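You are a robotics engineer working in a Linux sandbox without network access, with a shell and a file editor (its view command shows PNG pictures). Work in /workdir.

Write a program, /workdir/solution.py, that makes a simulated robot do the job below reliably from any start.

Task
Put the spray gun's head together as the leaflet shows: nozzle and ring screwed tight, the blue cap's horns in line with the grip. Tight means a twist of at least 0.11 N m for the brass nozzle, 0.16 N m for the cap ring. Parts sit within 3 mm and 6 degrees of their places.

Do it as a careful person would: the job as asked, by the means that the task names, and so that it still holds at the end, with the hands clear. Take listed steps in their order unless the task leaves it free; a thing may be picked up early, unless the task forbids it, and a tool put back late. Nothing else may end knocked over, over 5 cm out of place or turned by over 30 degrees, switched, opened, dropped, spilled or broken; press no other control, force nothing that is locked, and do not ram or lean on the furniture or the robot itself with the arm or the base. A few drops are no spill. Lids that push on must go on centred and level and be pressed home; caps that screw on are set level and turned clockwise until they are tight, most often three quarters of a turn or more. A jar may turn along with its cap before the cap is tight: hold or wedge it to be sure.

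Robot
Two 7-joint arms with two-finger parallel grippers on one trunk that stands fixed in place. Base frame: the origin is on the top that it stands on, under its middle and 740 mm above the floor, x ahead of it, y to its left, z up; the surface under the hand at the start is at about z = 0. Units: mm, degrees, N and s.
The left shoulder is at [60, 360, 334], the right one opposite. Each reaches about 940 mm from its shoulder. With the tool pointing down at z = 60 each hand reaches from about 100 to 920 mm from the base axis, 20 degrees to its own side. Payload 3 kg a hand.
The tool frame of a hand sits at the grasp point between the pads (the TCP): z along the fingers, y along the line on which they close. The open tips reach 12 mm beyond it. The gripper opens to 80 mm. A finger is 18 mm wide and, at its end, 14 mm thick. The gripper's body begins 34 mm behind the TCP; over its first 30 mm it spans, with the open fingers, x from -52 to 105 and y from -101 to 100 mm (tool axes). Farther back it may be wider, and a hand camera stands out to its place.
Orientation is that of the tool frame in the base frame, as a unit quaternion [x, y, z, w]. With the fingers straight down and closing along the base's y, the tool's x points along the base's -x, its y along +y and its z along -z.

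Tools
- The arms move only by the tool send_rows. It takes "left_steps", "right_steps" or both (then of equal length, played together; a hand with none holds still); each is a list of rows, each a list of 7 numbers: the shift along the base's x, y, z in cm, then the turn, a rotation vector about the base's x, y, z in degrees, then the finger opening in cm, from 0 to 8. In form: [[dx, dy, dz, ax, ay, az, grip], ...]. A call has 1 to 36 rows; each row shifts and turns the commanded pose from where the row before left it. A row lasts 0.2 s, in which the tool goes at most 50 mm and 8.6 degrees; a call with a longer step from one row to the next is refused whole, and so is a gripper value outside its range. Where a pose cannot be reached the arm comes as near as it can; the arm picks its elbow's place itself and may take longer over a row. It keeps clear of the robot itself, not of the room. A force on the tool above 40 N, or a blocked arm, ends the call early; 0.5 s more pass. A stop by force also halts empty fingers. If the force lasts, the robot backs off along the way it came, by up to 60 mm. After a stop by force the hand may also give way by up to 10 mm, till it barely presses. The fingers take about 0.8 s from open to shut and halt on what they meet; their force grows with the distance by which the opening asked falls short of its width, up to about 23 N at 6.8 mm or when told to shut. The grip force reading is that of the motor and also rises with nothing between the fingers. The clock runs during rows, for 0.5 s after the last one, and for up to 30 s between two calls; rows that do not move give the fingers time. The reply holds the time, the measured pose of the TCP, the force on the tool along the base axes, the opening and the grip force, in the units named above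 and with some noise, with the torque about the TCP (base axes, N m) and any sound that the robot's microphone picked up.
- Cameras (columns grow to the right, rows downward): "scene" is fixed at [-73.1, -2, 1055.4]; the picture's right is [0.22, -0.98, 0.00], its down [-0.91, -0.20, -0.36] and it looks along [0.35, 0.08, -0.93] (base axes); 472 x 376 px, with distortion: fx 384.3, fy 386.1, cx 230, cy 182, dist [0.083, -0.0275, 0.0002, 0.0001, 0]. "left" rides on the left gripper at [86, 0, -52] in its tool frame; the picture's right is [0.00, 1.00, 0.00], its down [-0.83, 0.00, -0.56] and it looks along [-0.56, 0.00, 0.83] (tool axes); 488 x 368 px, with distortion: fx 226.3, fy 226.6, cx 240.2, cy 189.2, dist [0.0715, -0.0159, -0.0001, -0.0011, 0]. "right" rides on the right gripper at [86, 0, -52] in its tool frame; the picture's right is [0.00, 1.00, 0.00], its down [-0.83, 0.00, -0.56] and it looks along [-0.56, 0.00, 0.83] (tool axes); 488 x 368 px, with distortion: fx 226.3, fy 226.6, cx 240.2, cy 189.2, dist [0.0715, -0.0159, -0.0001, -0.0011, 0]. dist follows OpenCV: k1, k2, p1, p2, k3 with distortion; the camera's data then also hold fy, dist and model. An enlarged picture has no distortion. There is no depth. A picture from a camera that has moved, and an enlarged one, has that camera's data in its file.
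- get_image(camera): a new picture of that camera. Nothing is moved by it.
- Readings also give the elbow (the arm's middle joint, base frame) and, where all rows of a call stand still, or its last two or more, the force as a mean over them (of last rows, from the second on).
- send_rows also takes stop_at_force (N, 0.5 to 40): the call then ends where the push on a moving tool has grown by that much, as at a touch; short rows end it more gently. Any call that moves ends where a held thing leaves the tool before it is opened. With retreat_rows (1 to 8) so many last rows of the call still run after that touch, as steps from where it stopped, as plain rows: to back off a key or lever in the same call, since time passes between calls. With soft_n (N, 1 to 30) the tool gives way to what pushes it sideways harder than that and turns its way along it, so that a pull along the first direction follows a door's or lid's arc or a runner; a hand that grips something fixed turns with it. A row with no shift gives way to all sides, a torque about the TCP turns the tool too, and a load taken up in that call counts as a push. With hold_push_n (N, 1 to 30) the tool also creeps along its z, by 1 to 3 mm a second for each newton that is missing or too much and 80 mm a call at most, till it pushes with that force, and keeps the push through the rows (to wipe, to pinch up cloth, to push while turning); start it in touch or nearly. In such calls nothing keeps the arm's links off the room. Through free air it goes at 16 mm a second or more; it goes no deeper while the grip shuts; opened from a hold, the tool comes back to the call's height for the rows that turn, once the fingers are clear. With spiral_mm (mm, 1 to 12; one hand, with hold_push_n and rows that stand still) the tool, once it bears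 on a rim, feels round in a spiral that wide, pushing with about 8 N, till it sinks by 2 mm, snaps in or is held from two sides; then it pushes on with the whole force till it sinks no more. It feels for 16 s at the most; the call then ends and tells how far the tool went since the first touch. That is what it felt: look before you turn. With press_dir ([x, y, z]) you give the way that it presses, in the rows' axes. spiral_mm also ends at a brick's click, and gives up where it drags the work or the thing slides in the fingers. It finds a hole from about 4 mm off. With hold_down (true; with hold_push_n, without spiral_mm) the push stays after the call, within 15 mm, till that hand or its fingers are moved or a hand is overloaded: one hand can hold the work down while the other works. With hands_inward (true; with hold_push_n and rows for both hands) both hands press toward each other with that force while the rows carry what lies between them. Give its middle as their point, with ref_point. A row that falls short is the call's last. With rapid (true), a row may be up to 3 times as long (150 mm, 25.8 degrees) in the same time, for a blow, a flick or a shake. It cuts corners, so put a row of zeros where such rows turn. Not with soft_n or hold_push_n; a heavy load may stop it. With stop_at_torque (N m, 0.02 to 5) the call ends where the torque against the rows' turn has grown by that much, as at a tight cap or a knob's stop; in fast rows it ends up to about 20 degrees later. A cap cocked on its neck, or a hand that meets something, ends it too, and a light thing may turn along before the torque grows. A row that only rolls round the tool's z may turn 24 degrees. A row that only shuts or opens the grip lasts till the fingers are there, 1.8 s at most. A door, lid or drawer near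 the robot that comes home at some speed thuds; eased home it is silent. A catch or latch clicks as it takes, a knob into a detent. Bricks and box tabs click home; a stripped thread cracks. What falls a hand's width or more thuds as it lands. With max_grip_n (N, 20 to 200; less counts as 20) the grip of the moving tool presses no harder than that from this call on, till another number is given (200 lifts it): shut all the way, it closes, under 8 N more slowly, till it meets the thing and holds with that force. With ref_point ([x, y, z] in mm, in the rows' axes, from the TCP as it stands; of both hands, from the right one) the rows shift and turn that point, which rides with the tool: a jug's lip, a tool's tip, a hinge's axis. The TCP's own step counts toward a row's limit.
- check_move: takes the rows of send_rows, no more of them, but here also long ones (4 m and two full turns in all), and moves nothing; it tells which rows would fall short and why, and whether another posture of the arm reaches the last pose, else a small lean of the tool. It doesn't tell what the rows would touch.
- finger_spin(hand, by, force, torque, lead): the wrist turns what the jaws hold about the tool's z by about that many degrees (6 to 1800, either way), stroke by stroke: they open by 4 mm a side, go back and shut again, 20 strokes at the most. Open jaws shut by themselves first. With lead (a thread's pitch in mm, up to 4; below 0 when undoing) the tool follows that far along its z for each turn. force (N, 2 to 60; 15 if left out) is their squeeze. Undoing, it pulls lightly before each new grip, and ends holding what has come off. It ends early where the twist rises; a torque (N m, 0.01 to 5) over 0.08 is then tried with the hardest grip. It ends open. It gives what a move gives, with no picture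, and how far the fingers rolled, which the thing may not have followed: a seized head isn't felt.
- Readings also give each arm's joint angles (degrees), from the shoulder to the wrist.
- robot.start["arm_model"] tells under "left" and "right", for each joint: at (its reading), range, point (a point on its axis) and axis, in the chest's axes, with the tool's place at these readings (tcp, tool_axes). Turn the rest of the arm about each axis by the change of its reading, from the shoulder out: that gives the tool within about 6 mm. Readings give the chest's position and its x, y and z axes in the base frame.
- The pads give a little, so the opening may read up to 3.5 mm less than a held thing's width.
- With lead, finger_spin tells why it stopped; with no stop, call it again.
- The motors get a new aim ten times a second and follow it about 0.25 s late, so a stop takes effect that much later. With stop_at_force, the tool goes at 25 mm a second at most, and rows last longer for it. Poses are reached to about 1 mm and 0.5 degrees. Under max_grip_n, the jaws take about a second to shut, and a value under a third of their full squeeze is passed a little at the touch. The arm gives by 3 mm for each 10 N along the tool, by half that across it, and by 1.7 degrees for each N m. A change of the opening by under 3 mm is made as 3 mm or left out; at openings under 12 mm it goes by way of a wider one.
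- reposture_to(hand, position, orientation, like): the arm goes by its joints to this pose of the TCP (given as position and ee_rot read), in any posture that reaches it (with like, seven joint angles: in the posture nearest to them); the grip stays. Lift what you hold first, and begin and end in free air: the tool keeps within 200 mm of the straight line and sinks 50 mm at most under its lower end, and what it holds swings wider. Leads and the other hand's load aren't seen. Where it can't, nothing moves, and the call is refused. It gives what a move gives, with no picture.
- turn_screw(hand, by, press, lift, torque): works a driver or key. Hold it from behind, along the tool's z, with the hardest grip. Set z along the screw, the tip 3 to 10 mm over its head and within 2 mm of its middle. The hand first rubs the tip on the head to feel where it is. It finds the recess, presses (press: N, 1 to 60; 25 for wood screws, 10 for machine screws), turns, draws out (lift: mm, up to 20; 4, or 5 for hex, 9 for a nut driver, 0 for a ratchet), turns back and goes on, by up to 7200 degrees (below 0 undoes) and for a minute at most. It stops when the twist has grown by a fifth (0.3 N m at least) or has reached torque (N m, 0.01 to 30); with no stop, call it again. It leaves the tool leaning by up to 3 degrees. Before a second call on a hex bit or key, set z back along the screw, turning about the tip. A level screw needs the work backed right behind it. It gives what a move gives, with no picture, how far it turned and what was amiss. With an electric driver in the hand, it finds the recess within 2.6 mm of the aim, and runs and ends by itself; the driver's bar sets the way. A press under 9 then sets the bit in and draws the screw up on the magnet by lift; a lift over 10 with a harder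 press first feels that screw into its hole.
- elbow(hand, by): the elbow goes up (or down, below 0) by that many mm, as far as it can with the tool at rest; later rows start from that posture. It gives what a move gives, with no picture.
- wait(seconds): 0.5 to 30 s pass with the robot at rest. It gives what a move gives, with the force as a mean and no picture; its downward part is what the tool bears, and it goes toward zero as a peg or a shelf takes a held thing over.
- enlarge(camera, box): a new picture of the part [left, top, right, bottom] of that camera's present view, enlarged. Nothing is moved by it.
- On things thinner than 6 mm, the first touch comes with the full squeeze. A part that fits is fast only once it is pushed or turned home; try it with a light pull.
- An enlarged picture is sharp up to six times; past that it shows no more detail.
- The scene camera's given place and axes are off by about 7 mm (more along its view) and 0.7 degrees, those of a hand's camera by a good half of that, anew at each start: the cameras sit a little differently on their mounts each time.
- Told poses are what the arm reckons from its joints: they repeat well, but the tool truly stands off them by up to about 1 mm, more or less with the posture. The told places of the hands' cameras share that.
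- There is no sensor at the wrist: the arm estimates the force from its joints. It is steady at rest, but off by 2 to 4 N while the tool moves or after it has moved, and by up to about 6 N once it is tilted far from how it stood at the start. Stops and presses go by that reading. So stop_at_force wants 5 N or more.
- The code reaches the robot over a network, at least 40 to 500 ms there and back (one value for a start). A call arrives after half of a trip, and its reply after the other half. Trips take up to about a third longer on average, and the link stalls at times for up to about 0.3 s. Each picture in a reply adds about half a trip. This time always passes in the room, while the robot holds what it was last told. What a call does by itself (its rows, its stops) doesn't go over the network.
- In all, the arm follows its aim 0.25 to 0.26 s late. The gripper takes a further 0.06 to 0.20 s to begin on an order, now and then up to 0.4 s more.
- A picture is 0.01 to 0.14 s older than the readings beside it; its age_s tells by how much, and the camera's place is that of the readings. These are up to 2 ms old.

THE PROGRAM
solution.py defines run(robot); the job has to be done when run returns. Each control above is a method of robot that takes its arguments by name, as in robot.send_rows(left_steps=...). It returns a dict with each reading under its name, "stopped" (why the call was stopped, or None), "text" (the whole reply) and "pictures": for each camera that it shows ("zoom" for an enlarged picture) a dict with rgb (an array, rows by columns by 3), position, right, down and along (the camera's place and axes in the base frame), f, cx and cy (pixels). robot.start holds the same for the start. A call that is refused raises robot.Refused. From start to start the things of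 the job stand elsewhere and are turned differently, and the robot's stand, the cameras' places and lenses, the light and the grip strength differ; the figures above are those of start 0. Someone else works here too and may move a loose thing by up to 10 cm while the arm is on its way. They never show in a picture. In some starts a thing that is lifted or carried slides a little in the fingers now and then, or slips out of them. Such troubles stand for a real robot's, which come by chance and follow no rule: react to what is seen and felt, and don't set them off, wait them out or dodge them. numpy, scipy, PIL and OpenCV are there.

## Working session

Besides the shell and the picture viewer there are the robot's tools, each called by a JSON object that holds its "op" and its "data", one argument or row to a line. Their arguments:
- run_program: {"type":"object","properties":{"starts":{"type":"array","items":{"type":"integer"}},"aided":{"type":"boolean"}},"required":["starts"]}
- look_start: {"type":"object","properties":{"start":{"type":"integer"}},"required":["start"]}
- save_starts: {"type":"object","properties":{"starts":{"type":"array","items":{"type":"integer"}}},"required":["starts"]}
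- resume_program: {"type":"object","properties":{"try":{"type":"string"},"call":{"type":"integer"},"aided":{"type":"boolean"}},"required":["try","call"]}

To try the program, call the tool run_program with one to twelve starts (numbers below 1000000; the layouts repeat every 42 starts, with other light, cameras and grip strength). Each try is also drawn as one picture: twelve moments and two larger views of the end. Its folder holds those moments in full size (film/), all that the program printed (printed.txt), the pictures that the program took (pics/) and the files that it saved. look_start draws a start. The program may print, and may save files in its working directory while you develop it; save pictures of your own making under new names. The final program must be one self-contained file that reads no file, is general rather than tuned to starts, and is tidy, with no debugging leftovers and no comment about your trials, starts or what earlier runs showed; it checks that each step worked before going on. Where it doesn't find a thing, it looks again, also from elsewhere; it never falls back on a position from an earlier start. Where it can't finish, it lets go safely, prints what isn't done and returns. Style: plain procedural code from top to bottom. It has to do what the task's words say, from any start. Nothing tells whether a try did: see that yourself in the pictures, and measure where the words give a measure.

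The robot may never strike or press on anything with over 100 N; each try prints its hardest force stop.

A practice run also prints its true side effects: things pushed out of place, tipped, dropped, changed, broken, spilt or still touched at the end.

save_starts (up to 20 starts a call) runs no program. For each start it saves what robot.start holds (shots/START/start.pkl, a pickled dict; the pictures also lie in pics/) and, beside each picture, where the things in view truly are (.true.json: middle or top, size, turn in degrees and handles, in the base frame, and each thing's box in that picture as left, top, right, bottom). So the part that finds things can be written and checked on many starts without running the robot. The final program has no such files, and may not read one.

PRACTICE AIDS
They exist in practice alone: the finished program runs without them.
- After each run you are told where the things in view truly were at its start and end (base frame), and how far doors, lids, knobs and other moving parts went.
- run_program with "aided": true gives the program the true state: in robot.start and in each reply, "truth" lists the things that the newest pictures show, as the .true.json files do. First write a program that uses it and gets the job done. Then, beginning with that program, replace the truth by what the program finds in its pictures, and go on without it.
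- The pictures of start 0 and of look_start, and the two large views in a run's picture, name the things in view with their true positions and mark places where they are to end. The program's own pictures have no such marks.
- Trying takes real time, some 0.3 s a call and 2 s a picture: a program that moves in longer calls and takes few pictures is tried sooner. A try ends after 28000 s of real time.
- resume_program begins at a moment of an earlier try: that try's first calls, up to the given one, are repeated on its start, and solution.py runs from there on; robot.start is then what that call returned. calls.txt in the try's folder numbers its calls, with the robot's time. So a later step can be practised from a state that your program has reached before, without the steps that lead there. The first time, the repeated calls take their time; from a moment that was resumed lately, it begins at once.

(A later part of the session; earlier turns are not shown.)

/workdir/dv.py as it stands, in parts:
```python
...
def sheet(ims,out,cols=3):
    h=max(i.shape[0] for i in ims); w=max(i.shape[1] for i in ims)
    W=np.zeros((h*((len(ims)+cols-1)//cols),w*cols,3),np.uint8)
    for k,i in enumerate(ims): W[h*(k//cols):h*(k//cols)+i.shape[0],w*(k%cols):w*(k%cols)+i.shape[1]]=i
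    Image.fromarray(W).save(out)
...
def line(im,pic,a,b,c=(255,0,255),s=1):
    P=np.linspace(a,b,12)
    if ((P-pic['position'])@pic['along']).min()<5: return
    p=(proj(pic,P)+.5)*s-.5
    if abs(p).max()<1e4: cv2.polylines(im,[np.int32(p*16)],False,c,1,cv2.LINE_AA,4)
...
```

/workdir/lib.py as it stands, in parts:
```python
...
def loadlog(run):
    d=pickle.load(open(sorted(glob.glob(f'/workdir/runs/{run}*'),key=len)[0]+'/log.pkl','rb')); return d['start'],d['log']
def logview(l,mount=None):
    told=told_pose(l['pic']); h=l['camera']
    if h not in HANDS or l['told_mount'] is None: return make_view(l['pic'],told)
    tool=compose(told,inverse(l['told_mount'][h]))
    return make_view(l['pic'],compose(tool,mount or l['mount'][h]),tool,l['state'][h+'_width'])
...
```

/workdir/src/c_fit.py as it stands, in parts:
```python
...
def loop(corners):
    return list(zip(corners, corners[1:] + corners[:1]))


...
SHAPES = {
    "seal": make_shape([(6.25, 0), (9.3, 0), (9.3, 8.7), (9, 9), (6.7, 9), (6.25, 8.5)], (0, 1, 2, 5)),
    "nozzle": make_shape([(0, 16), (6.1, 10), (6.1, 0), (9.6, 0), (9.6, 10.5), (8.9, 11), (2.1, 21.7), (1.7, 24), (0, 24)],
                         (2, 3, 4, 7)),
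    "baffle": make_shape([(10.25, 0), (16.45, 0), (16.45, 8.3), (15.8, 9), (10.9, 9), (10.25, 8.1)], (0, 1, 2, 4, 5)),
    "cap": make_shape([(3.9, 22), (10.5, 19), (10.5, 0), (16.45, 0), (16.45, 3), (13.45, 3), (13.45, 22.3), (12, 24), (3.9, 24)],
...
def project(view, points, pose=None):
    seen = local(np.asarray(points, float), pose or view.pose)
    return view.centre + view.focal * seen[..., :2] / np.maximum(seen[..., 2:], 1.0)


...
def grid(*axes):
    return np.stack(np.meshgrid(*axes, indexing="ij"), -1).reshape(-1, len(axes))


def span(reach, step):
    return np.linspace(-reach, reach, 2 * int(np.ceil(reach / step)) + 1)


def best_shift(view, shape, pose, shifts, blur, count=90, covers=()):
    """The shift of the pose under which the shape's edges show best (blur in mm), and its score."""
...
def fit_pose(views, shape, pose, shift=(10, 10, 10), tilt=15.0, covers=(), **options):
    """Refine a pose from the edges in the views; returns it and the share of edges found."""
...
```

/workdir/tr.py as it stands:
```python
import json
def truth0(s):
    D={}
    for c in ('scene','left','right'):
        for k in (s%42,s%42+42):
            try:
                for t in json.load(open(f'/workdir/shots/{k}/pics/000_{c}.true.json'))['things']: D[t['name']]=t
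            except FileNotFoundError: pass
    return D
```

{"op": "run_program", "data": {
  "starts": [1,2,4,7,18,19,21,24,30,33,35,41],
  "aided": true
}}

```text
start 1: the program ran to its end; ended at 17 s after 21 calls; force stops 0; side effects: none; picture: runs/020_start1/film.png
truly, at the start (base frame, mm): nozzle seal middle [162.0, 167.0, 5.0], turned -140.0 degrees; air baffle middle [227.0, 272.0, 14.0], turned -13.0 degrees; air cap middle [360.0, -210.0, 27.0], turned 84.0 degrees; brass nozzle middle [204.0, -85.0, 10.0], turned 95.0 degrees; cap ring middle [394.0, -293.0, 16.0], turned -145.0 degrees; spray gun leaflet middle [588.0, -115.0, 133.0], turned -91.0 degrees; spray gun middle [310.0, 13.0, 93.0], turned -90.0 degrees
truly, at the end (base frame, mm): nozzle seal middle [162.0, 167.0, 5.0], turned -140.0 degrees; air baffle middle [227.0, 272.0, 14.0], turned -13.0 degrees; air cap middle [360.0, -210.0, 27.0], turned 84.0 degrees; brass nozzle middle [204.0, -85.0, 10.0], turned 95.0 degrees; cap ring middle [394.0, -293.0, 16.0], turned -145.0 degrees; spray gun middle [310.0, 13.0, 93.0], turned -90.0 degrees; spray gun work board middle [330.0, 0.0, 5.0], turned -90.0 degrees

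start 2: the program ran to its end; ended at 11 s after 21 calls; force stops 0; side effects: none; picture: runs/020_start2/film.png
truly, at the start (base frame, mm): air baffle middle [276.0, 334.0, 12.0], turned -31.0 degrees; air cap middle [150.0, -254.0, 18.0], turned -1.0 degrees; brass nozzle middle [316.0, -118.0, 18.0], turned 134.0 degrees; cap ring middle [348.0, -259.0, 11.0], turned 174.0 degrees; spray gun leaflet middle [537.0, 93.0, 133.0], turned -93.0 degrees
truly, at the end (base frame, mm): nozzle seal middle [126.0, 217.0, 5.0], turned -78.0 degrees; air baffle middle [276.0, 334.0, 12.0], turned -31.0 degrees; air cap middle [150.0, -254.0, 18.0], turned -1.0 degrees; brass nozzle middle [316.0, -118.0, 18.0], turned 134.0 degrees; cap ring middle [348.0, -259.0, 11.0], turned 174.0 degrees; spray gun middle [260.0, 63.0, 93.0], turned -90.0 degrees; spray gun leaflet middle [537.0, 93.0, 133.0], turned -93.0 degrees

start 4: the program ran to its end; ended at 12 s after 23 calls; force stops 0; side effects: none; picture: runs/020_start4/film.png
truly, at the start (base frame, mm): nozzle seal middle [202.0, 281.0, 5.0], turned -33.0 degrees; air baffle middle [212.0, 57.0, 13.0], turned -158.0 degrees; air cap middle [306.0, -129.0, 27.0], turned 154.0 degrees; brass nozzle middle [187.0, -138.0, 9.0], turned -133.0 degrees; cap ring middle [404.0, 43.0, 20.0], turned 152.0 degrees; spray gun leaflet middle [569.0, 40.0, 133.0], turned -93.0 degrees; spray gun middle [310.0, 113.0, 93.0], turned -90.0 degrees
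truly, at the end (base frame, mm): nozzle seal middle [202.0, 281.0, 5.0], turned -33.0 degrees; air baffle middle [212.0, 57.0, 13.0], turned -158.0 degrees; air cap middle [306.0, -129.0, 27.0], turned 154.0 degrees; brass nozzle middle [187.0, -138.0, 9.0], turned -133.0 degrees; cap ring middle [404.0, 43.0, 20.0], turned 152.0 degrees; spray gun middle [310.0, 113.0, 93.0], turned -90.0 degrees; spray gun leaflet middle [569.0, 40.0, 133.0], turned -93.0 degrees

start 7: the program ran to its end; ended at 9 s after 21 calls; force stops 0; side effects: none; picture: runs/020_start7/film.png
truly, at the start (base frame, mm): nozzle seal middle [252.0, 217.0, 14.0], turned -79.0 degrees; air baffle middle [289.0, 297.0, 5.0], turned -144.0 degrees; air cap middle [303.0, -318.0, 14.0], turned 170.0 degrees; brass nozzle middle [231.0, -99.0, 18.0], turned 4.0 degrees; cap ring middle [456.0, 76.0, 17.0], turned 37.0 degrees; spray gun leaflet middle [613.0, -56.0, 133.0], turned -93.0 degrees; spray gun middle [310.0, 13.0, 93.0], turned -90.0 degrees; spray gun work board middle [330.0, 0.0, 5.0], turned -90.0 degrees
truly, at the end (base frame, mm): nozzle seal middle [252.0, 217.0, 14.0], turned -79.0 degrees; air baffle middle [289.0, 297.0, 5.0], turned -144.0 degrees; air cap middle [303.0, -318.0, 14.0], turned 170.0 degrees; brass nozzle middle [231.0, -99.0, 18.0], turned 4.0 degrees; cap ring middle [456.0, 76.0, 17.0], turned 37.0 degrees; spray gun middle [310.0, 13.0, 93.0], turned -90.0 degrees; spray gun work board middle [330.0, 0.0, 5.0], turned -90.0 degrees

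start 18: the program ran to its end; ended at 14 s after 21 calls; force stops 0; side effects: none; picture: runs/020_start18/film.png
truly, at the start (base frame, mm): nozzle seal middle [219.0, 158.0, 14.0], turned -177.0 degrees; air baffle middle [234.0, 268.0, 14.0], turned -107.0 degrees; air cap middle [481.0, 123.0, 14.0], turned 77.0 degrees; brass nozzle middle [400.0, 101.0, 18.0], turned 166.0 degrees; cap ring middle [257.0, -265.0, 20.0], turned 13.0 degrees; spray gun leaflet middle [610.0, -43.0, 133.0], turned -87.0 degrees; spray gun middle [310.0, 13.0, 93.0], turned -90.0 degrees; spray gun work board middle [330.0, 0.0, 5.0], turned -90.0 degrees
truly, at the end (base frame, mm): nozzle seal middle [219.0, 158.0, 14.0], turned -177.0 degrees; air baffle middle [234.0, 268.0, 14.0], turned -107.0 degrees; air cap middle [481.0, 123.0, 14.0], turned 77.0 degrees; brass nozzle middle [400.0, 101.0, 18.0], turned 166.0 degrees; cap ring middle [257.0, -265.0, 20.0], turned 13.0 degrees; spray gun middle [310.0, 13.0, 93.0], turned -90.0 degrees; spray gun work board middle [330.0, 0.0, 5.0], turned -90.0 degrees

start 19: the program ran to its end; ended at 21 s after 21 calls; force stops 0; side effects: none; picture: runs/020_start19/film.png
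truly, at the start (base frame, mm): nozzle seal middle [139.0, 44.0, 5.0], turned 74.0 degrees; air baffle middle [419.0, 3.0, 14.0], turned 94.0 degrees; air cap middle [417.0, 55.0, 27.0], turned 109.0 degrees; brass nozzle middle [167.0, 31.0, 9.0], turned -176.0 degrees; cap ring middle [334.0, -349.0, 16.0], turned 90.0 degrees; spray gun leaflet middle [600.0, -98.0, 133.0], turned -86.0 degrees
truly, at the end (base frame, mm): nozzle seal middle [139.0, 44.0, 5.0], turned 74.0 degrees; air baffle middle [419.0, 3.0, 14.0], turned 94.0 degrees; air cap middle [417.0, 55.0, 27.0], turned 109.0 degrees; brass nozzle middle [167.0, 31.0, 9.0], turned -176.0 degrees; cap ring middle [334.0, -349.0, 16.0], turned 90.0 degrees; spray gun middle [310.0, -37.0, 93.0], turned -90.0 degrees

start 21: the program ran to its end; ended at 10 s after 23 calls; force stops 0; side effects: none; picture: runs/020_start21/film.png
truly, at the start (base frame, mm): nozzle seal middle [209.0, 330.0, 10.0], turned -164.0 degrees; air baffle middle [286.0, 393.0, 14.0], turned 7.0 degrees; air cap middle [196.0, -100.0, 18.0], turned -84.0 degrees; brass nozzle middle [199.0, -32.0, 9.0], turned 127.0 degrees; cap ring middle [379.0, -15.0, 20.0], turned -143.0 degrees; spray gun leaflet middle [595.0, 161.0, 133.0], turned -86.0 degrees; spray gun middle [310.0, 163.0, 93.0], turned -90.0 degrees; spray gun work board middle [330.0, 150.0, 5.0], turned -90.0 degrees
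truly, at the end (base frame, mm): nozzle seal middle [209.0, 330.0, 10.0], turned -164.0 degrees; air baffle middle [286.0, 393.0, 14.0], turned 7.0 degrees; air cap middle [196.0, -100.0, 18.0], turned -84.0 degrees; brass nozzle middle [199.0, -32.0, 9.0], turned 127.0 degrees; cap ring middle [379.0, -15.0, 20.0], turned -143.0 degrees; spray gun middle [310.0, 163.0, 93.0], turned -90.0 degrees; spray gun leaflet middle [595.0, 161.0, 133.0], turned -86.0 degrees

start 24: the program ran to its end; ended at 30 s after 26 calls; force stops 0; side effects: none; picture: runs/020_start24/film.png
truly, at the start (base frame, mm): nozzle seal middle [157.0, -198.0, 9.0], turned 91.0 degrees; air baffle middle [221.0, -64.0, 11.0], turned -117.0 degrees; air cap middle [364.0, -541.0, 27.0], turned 34.0 degrees; brass nozzle middle [346.0, -309.0, 18.0], turned -155.0 degrees; cap ring middle [282.0, -642.0, 17.0], turned 18.0 degrees; spray gun middle [260.0, -337.0, 93.0], turned -90.0 degrees; spray gun leaflet middle [561.0, -347.0, 133.0], turned -89.0 degrees; spray gun work board middle [280.0, -350.0, 5.0], turned -90.0 degrees
truly, at the end (base frame, mm): nozzle seal middle [157.0, -198.0, 9.0], turned 91.0 degrees; air baffle middle [221.0, -64.0, 11.0], turned -117.0 degrees; air cap middle [364.0, -541.0, 27.0], turned 34.0 degrees; brass nozzle middle [346.0, -309.0, 18.0], turned -155.0 degrees; cap ring middle [282.0, -642.0, 17.0], turned 18.0 degrees; spray gun middle [260.0, -337.0, 93.0], turned -90.0 degrees; spray gun leaflet middle [561.0, -347.0, 133.0], turned -89.0 degrees

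start 30: the program ran to its end; ended at 18 s after 21 calls; force stops 0; side effects: none; picture: runs/020_start30/film.png
truly, at the start (base frame, mm): nozzle seal middle [191.0, 217.0, 5.0], turned -21.0 degrees; air baffle middle [442.0, 241.0, 14.0], turned -155.0 degrees; air cap middle [262.0, -237.0, 27.0], turned -150.0 degrees; brass nozzle middle [202.0, -274.0, 9.0], turned -15.0 degrees; cap ring middle [331.0, -285.0, 18.0], turned -167.0 degrees; spray gun leaflet middle [606.0, -51.0, 133.0], turned -91.0 degrees; spray gun middle [310.0, 13.0, 93.0], turned -90.0 degrees; spray gun work board middle [330.0, 0.0, 5.0], turned -90.0 degrees
truly, at the end (base frame, mm): nozzle seal middle [191.0, 217.0, 5.0], turned -21.0 degrees; air baffle middle [442.0, 241.0, 14.0], turned -155.0 degrees; air cap middle [262.0, -237.0, 27.0], turned -150.0 degrees; brass nozzle middle [202.0, -274.0, 9.0], turned -15.0 degrees; cap ring middle [331.0, -285.0, 18.0], turned -167.0 degrees; spray gun middle [310.0, 13.0, 93.0], turned -90.0 degrees

start 33: the program ran to its end; ended at 16 s after 23 calls; force stops 0; side effects: none; picture: runs/020_start33/film.png
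truly, at the start (base frame, mm): nozzle seal middle [206.0, 198.0, 9.0], turned -90.0 degrees; air baffle middle [301.0, 374.0, 14.0], turned 48.0 degrees; air cap middle [255.0, -53.0, 27.0], turned 97.0 degrees; brass nozzle middle [233.0, 16.0, 18.0], turned -115.0 degrees; cap ring middle [221.0, -157.0, 20.0], turned -128.0 degrees; spray gun leaflet middle [607.0, 47.0, 133.0], turned -87.0 degrees; spray gun middle [310.0, 113.0, 93.0], turned -90.0 degrees
truly, at the end (base frame, mm): nozzle seal middle [206.0, 198.0, 9.0], turned -90.0 degrees; air baffle middle [301.0, 374.0, 14.0], turned 48.0 degrees; air cap middle [255.0, -53.0, 27.0], turned 97.0 degrees; brass nozzle middle [233.0, 16.0, 18.0], turned -115.0 degrees; cap ring middle [221.0, -157.0, 20.0], turned -128.0 degrees; spray gun middle [310.0, 113.0, 93.0], turned -90.0 degrees; spray gun leaflet middle [607.0, 47.0, 133.0], turned -87.0 degrees; spray gun work board middle [330.0, 100.0, 5.0], turned -90.0 degrees

start 35: the program ran to its end; ended at 14 s after 21 calls; force stops 0; side effects: none; picture: runs/020_start35/film.png
truly, at the start (base frame, mm): nozzle seal middle [136.0, 156.0, 5.0], turned -4.0 degrees; air baffle middle [453.0, 103.0, 11.0], turned 31.0 degrees; air cap middle [211.0, -281.0, 23.0], turned 58.0 degrees; brass nozzle middle [409.0, -300.0, 9.0], turned 69.0 degrees; cap ring middle [351.0, -274.0, 20.0], turned -23.0 degrees; spray gun leaflet middle [607.0, 16.0, 133.0], turned -92.0 degrees; spray gun middle [310.0, 13.0, 93.0], turned -90.0 degrees
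truly, at the end (base frame, mm): nozzle seal middle [136.0, 156.0, 5.0], turned -4.0 degrees; air baffle middle [453.0, 103.0, 11.0], turned 31.0 degrees; air cap middle [211.0, -281.0, 23.0], turned 58.0 degrees; brass nozzle middle [409.0, -300.0, 9.0], turned 69.0 degrees; cap ring middle [351.0, -274.0, 20.0], turned -23.0 degrees; spray gun middle [310.0, 13.0, 93.0], turned -90.0 degrees; spray gun work board middle [330.0, 0.0, 5.0], turned -90.0 degrees

start 41: the program ran to its end; ended at 10 s after 21 calls; force stops 0; side effects: none; picture: runs/020_start41/film.png
truly, at the start (base frame, mm): nozzle seal middle [27.0, 161.0, 5.0], turned -86.0 degrees; air baffle middle [305.0, 114.0, 14.0], turned 167.0 degrees; air cap middle [318.0, -250.0, 27.0], turned -136.0 degrees; brass nozzle middle [299.0, -104.0, 18.0], turned -165.0 degrees; cap ring middle [109.0, -74.0, 18.0], turned -65.0 degrees; spray gun leaflet middle [486.0, -134.0, 133.0], turned -91.0 degrees; spray gun middle [210.0, 13.0, 93.0], turned -90.0 degrees
truly, at the end (base frame, mm): nozzle seal middle [27.0, 161.0, 5.0], turned -86.0 degrees; air baffle middle [305.0, 114.0, 14.0], turned 167.0 degrees; air cap middle [318.0, -250.0, 27.0], turned -136.0 degrees; brass nozzle middle [299.0, -104.0, 18.0], turned -165.0 degrees; cap ring middle [109.0, -74.0, 18.0], turned -65.0 degrees; spray gun middle [210.0, 13.0, 93.0], turned -90.0 degrees; spray gun leaflet middle [486.0, -134.0, 133.0], turned -91.0 degrees
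```

```bash
cd /workdir && cat > v2.py <<'E'
from lib import *
ims=[]
for s in (1,2,4,7,18,19,21,24,30,33,35,41):
    st,log=loadlog(f'020_start{s}')
    row=[]
    for tag in ('head','nozzle seal','brass nozzle','air baffle','air cap','cap ring'):
        l=[l for l in log if l['tag']==tag]
        im=l[0]['pic']['rgb'] if l else np.zeros((372,488,3),np.uint8)
        row.append(cv2.resize(im[36:336,94:394],(160,160),interpolation=cv2.INTER_AREA))
    ims+=row
    print(s,[round(l['pic']['f']) for l in log][6:])
sheet(ims,'pics/s1.png',12)
E
python3 v2.py
```

```text
1 [226, 543, 547, 553, 553, 675, 1477, 1496, 1524, 1492, 1484, 1502]
2 [226, 544, 545, 551, 550, 670, 1480, 1502, 1506, 1500, 1483, 1496]
4 [226, 226, 548, 544, 550, 547, 672, 1475, 1502, 1480, 1521, 1500, 1478]
7 [226, 543, 544, 553, 549, 675, 1475, 1492, 1524, 1530, 1486, 1481]
18 [226, 543, 544, 550, 553, 675, 1475, 1490, 1498, 1491, 1484, 1498]
19 [226, 543, 539, 553, 552, 677, 1481, 1481, 1457, 1478, 1478, 1508]
21 [226, 226, 548, 544, 547, 547, 672, 1475, 1502, 1521, 1498, 1488, 1485]
24 [226, 226, 551, 539, 550, 546, 674, 1484, 1486, 1518, 1496, 1475, 1508]
30 [226, 540, 546, 550, 553, 675, 1475, 1494, 1494, 1524, 1526, 1500]
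33 [226, 226, 547, 542, 547, 547, 668, 1475, 1486, 1500, 1500, 1486, 1524]
35 [226, 543, 543, 556, 553, 672, 1475, 1496, 1486, 1500, 1528, 1500]
41 [226, 544, 539, 545, 546, 668, 1477, 1507, 1486, 1494, 1483, 1491]
```

View /workdir/pics/s1.png

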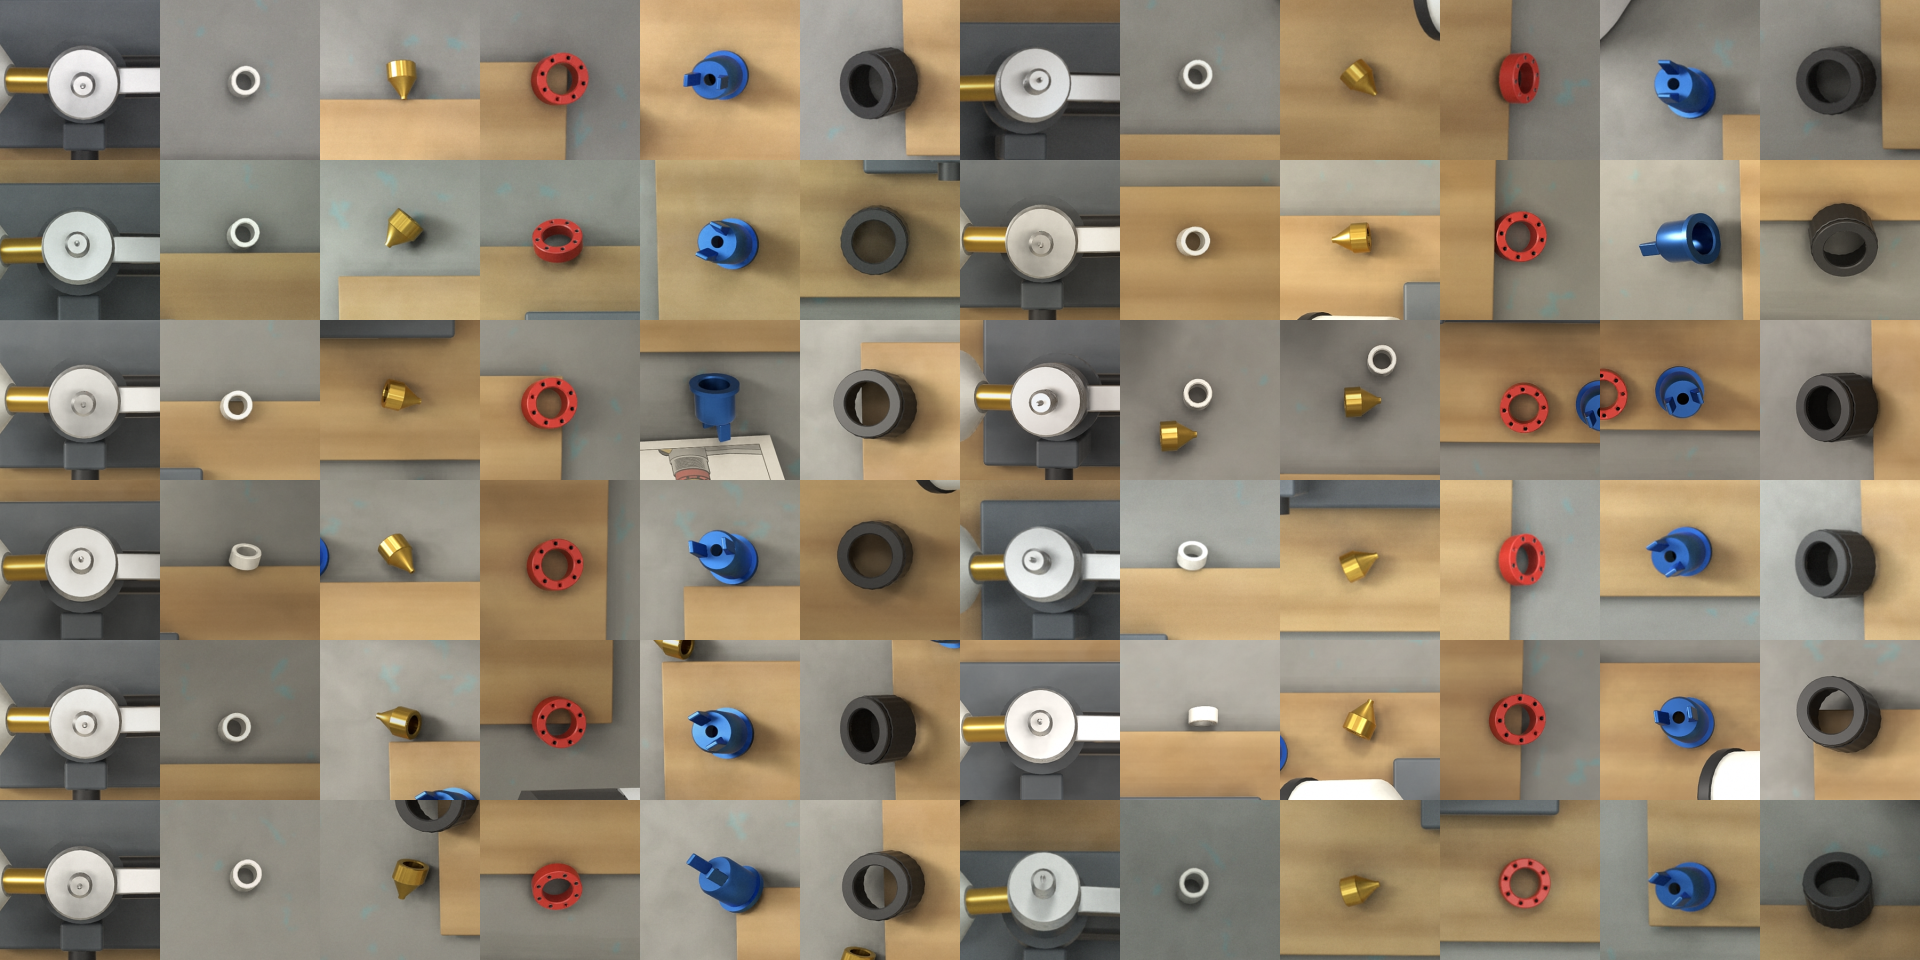

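```bash
cd /workdir && cat > v3.py <<'E'
from lib import *
from tr import truth0
ims=[]
for s in (7,41):
    st,log=loadlog(f'020_start{s}'); T=truth0(s)
    l=[l for l in log if l['tag']=='gun'][0]; v=logview(l)
    G=np.array(T['spray gun']['centre'])*[1,1,0]+[-.15,-17.6,148.8]
    hv=logview([l for l in log if l['tag']=='head'][0])
    H,sc=best_shift(hv,SHAPES['head'],(G,np.eye(3)),grid(span(10,1),span(10,1),[0]),1); H,sh=fit_pose([hv],SHAPES['head'],H,(2,2,.3),.01); print(H[0]-G,sc,sh); G=H[0]
    im=cv2.resize(v.rgb,None,fx=2,fy=2,interpolation=cv2.INTER_CUBIC)
    def ln(a,b,c):
        p=(project(v,G+np.array([a,b]))+.5)*2-.5; cv2.line(im,*[tuple(np.int32(q*16)) for q in p],c,1,cv2.LINE_AA,4)
    for a,b in loop([(-50,-56,-130),(50,-56,-130),(50,134,-130),(-50,134,-130)]): ln(a,b,(255,0,0))
    ims.append(im)
sheet(ims,'pics/s1.png',2)
E
python3 v3.py
```

```text
[-0.68 -0.25 -0.19] 0.9015271421436084 0.7876408472925511
[-0.12 -0.5  -0.24] 0.8997020656116489 0.8169105167795896
```

View /workdir/pics/s1.png

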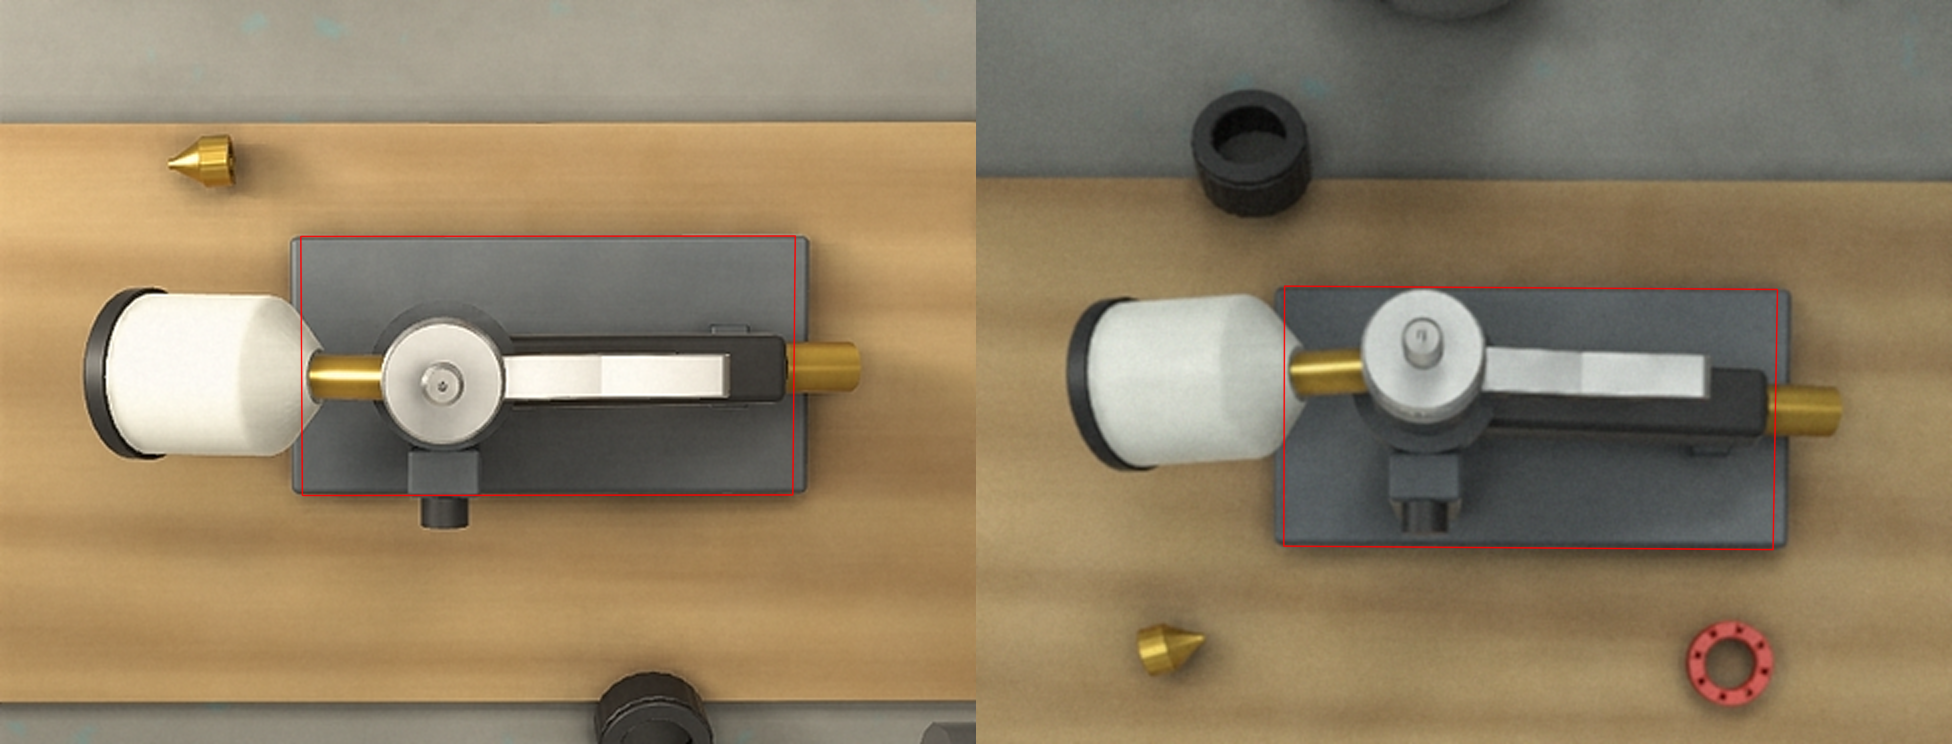

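```bash
cd /workdir && cat > v4.py <<'E'
from lib import *
from tr import truth0
# colour statistics of parts relative to the table
NAMES={'nozzle seal':'seal','brass nozzle':'nozzle','air baffle':'baffle','air cap':'cap','cap ring':'ring'}
ims=[]
for s in (2,18,24,41):
    st,log=loadlog(f'020_start{s}')
    ims+=[l['pic']['rgb'] for l in log if l['tag']=='tile']
sheet(ims,'pics/s1.png',4)
E
python3 v4.py
```

```text
(no output)
```

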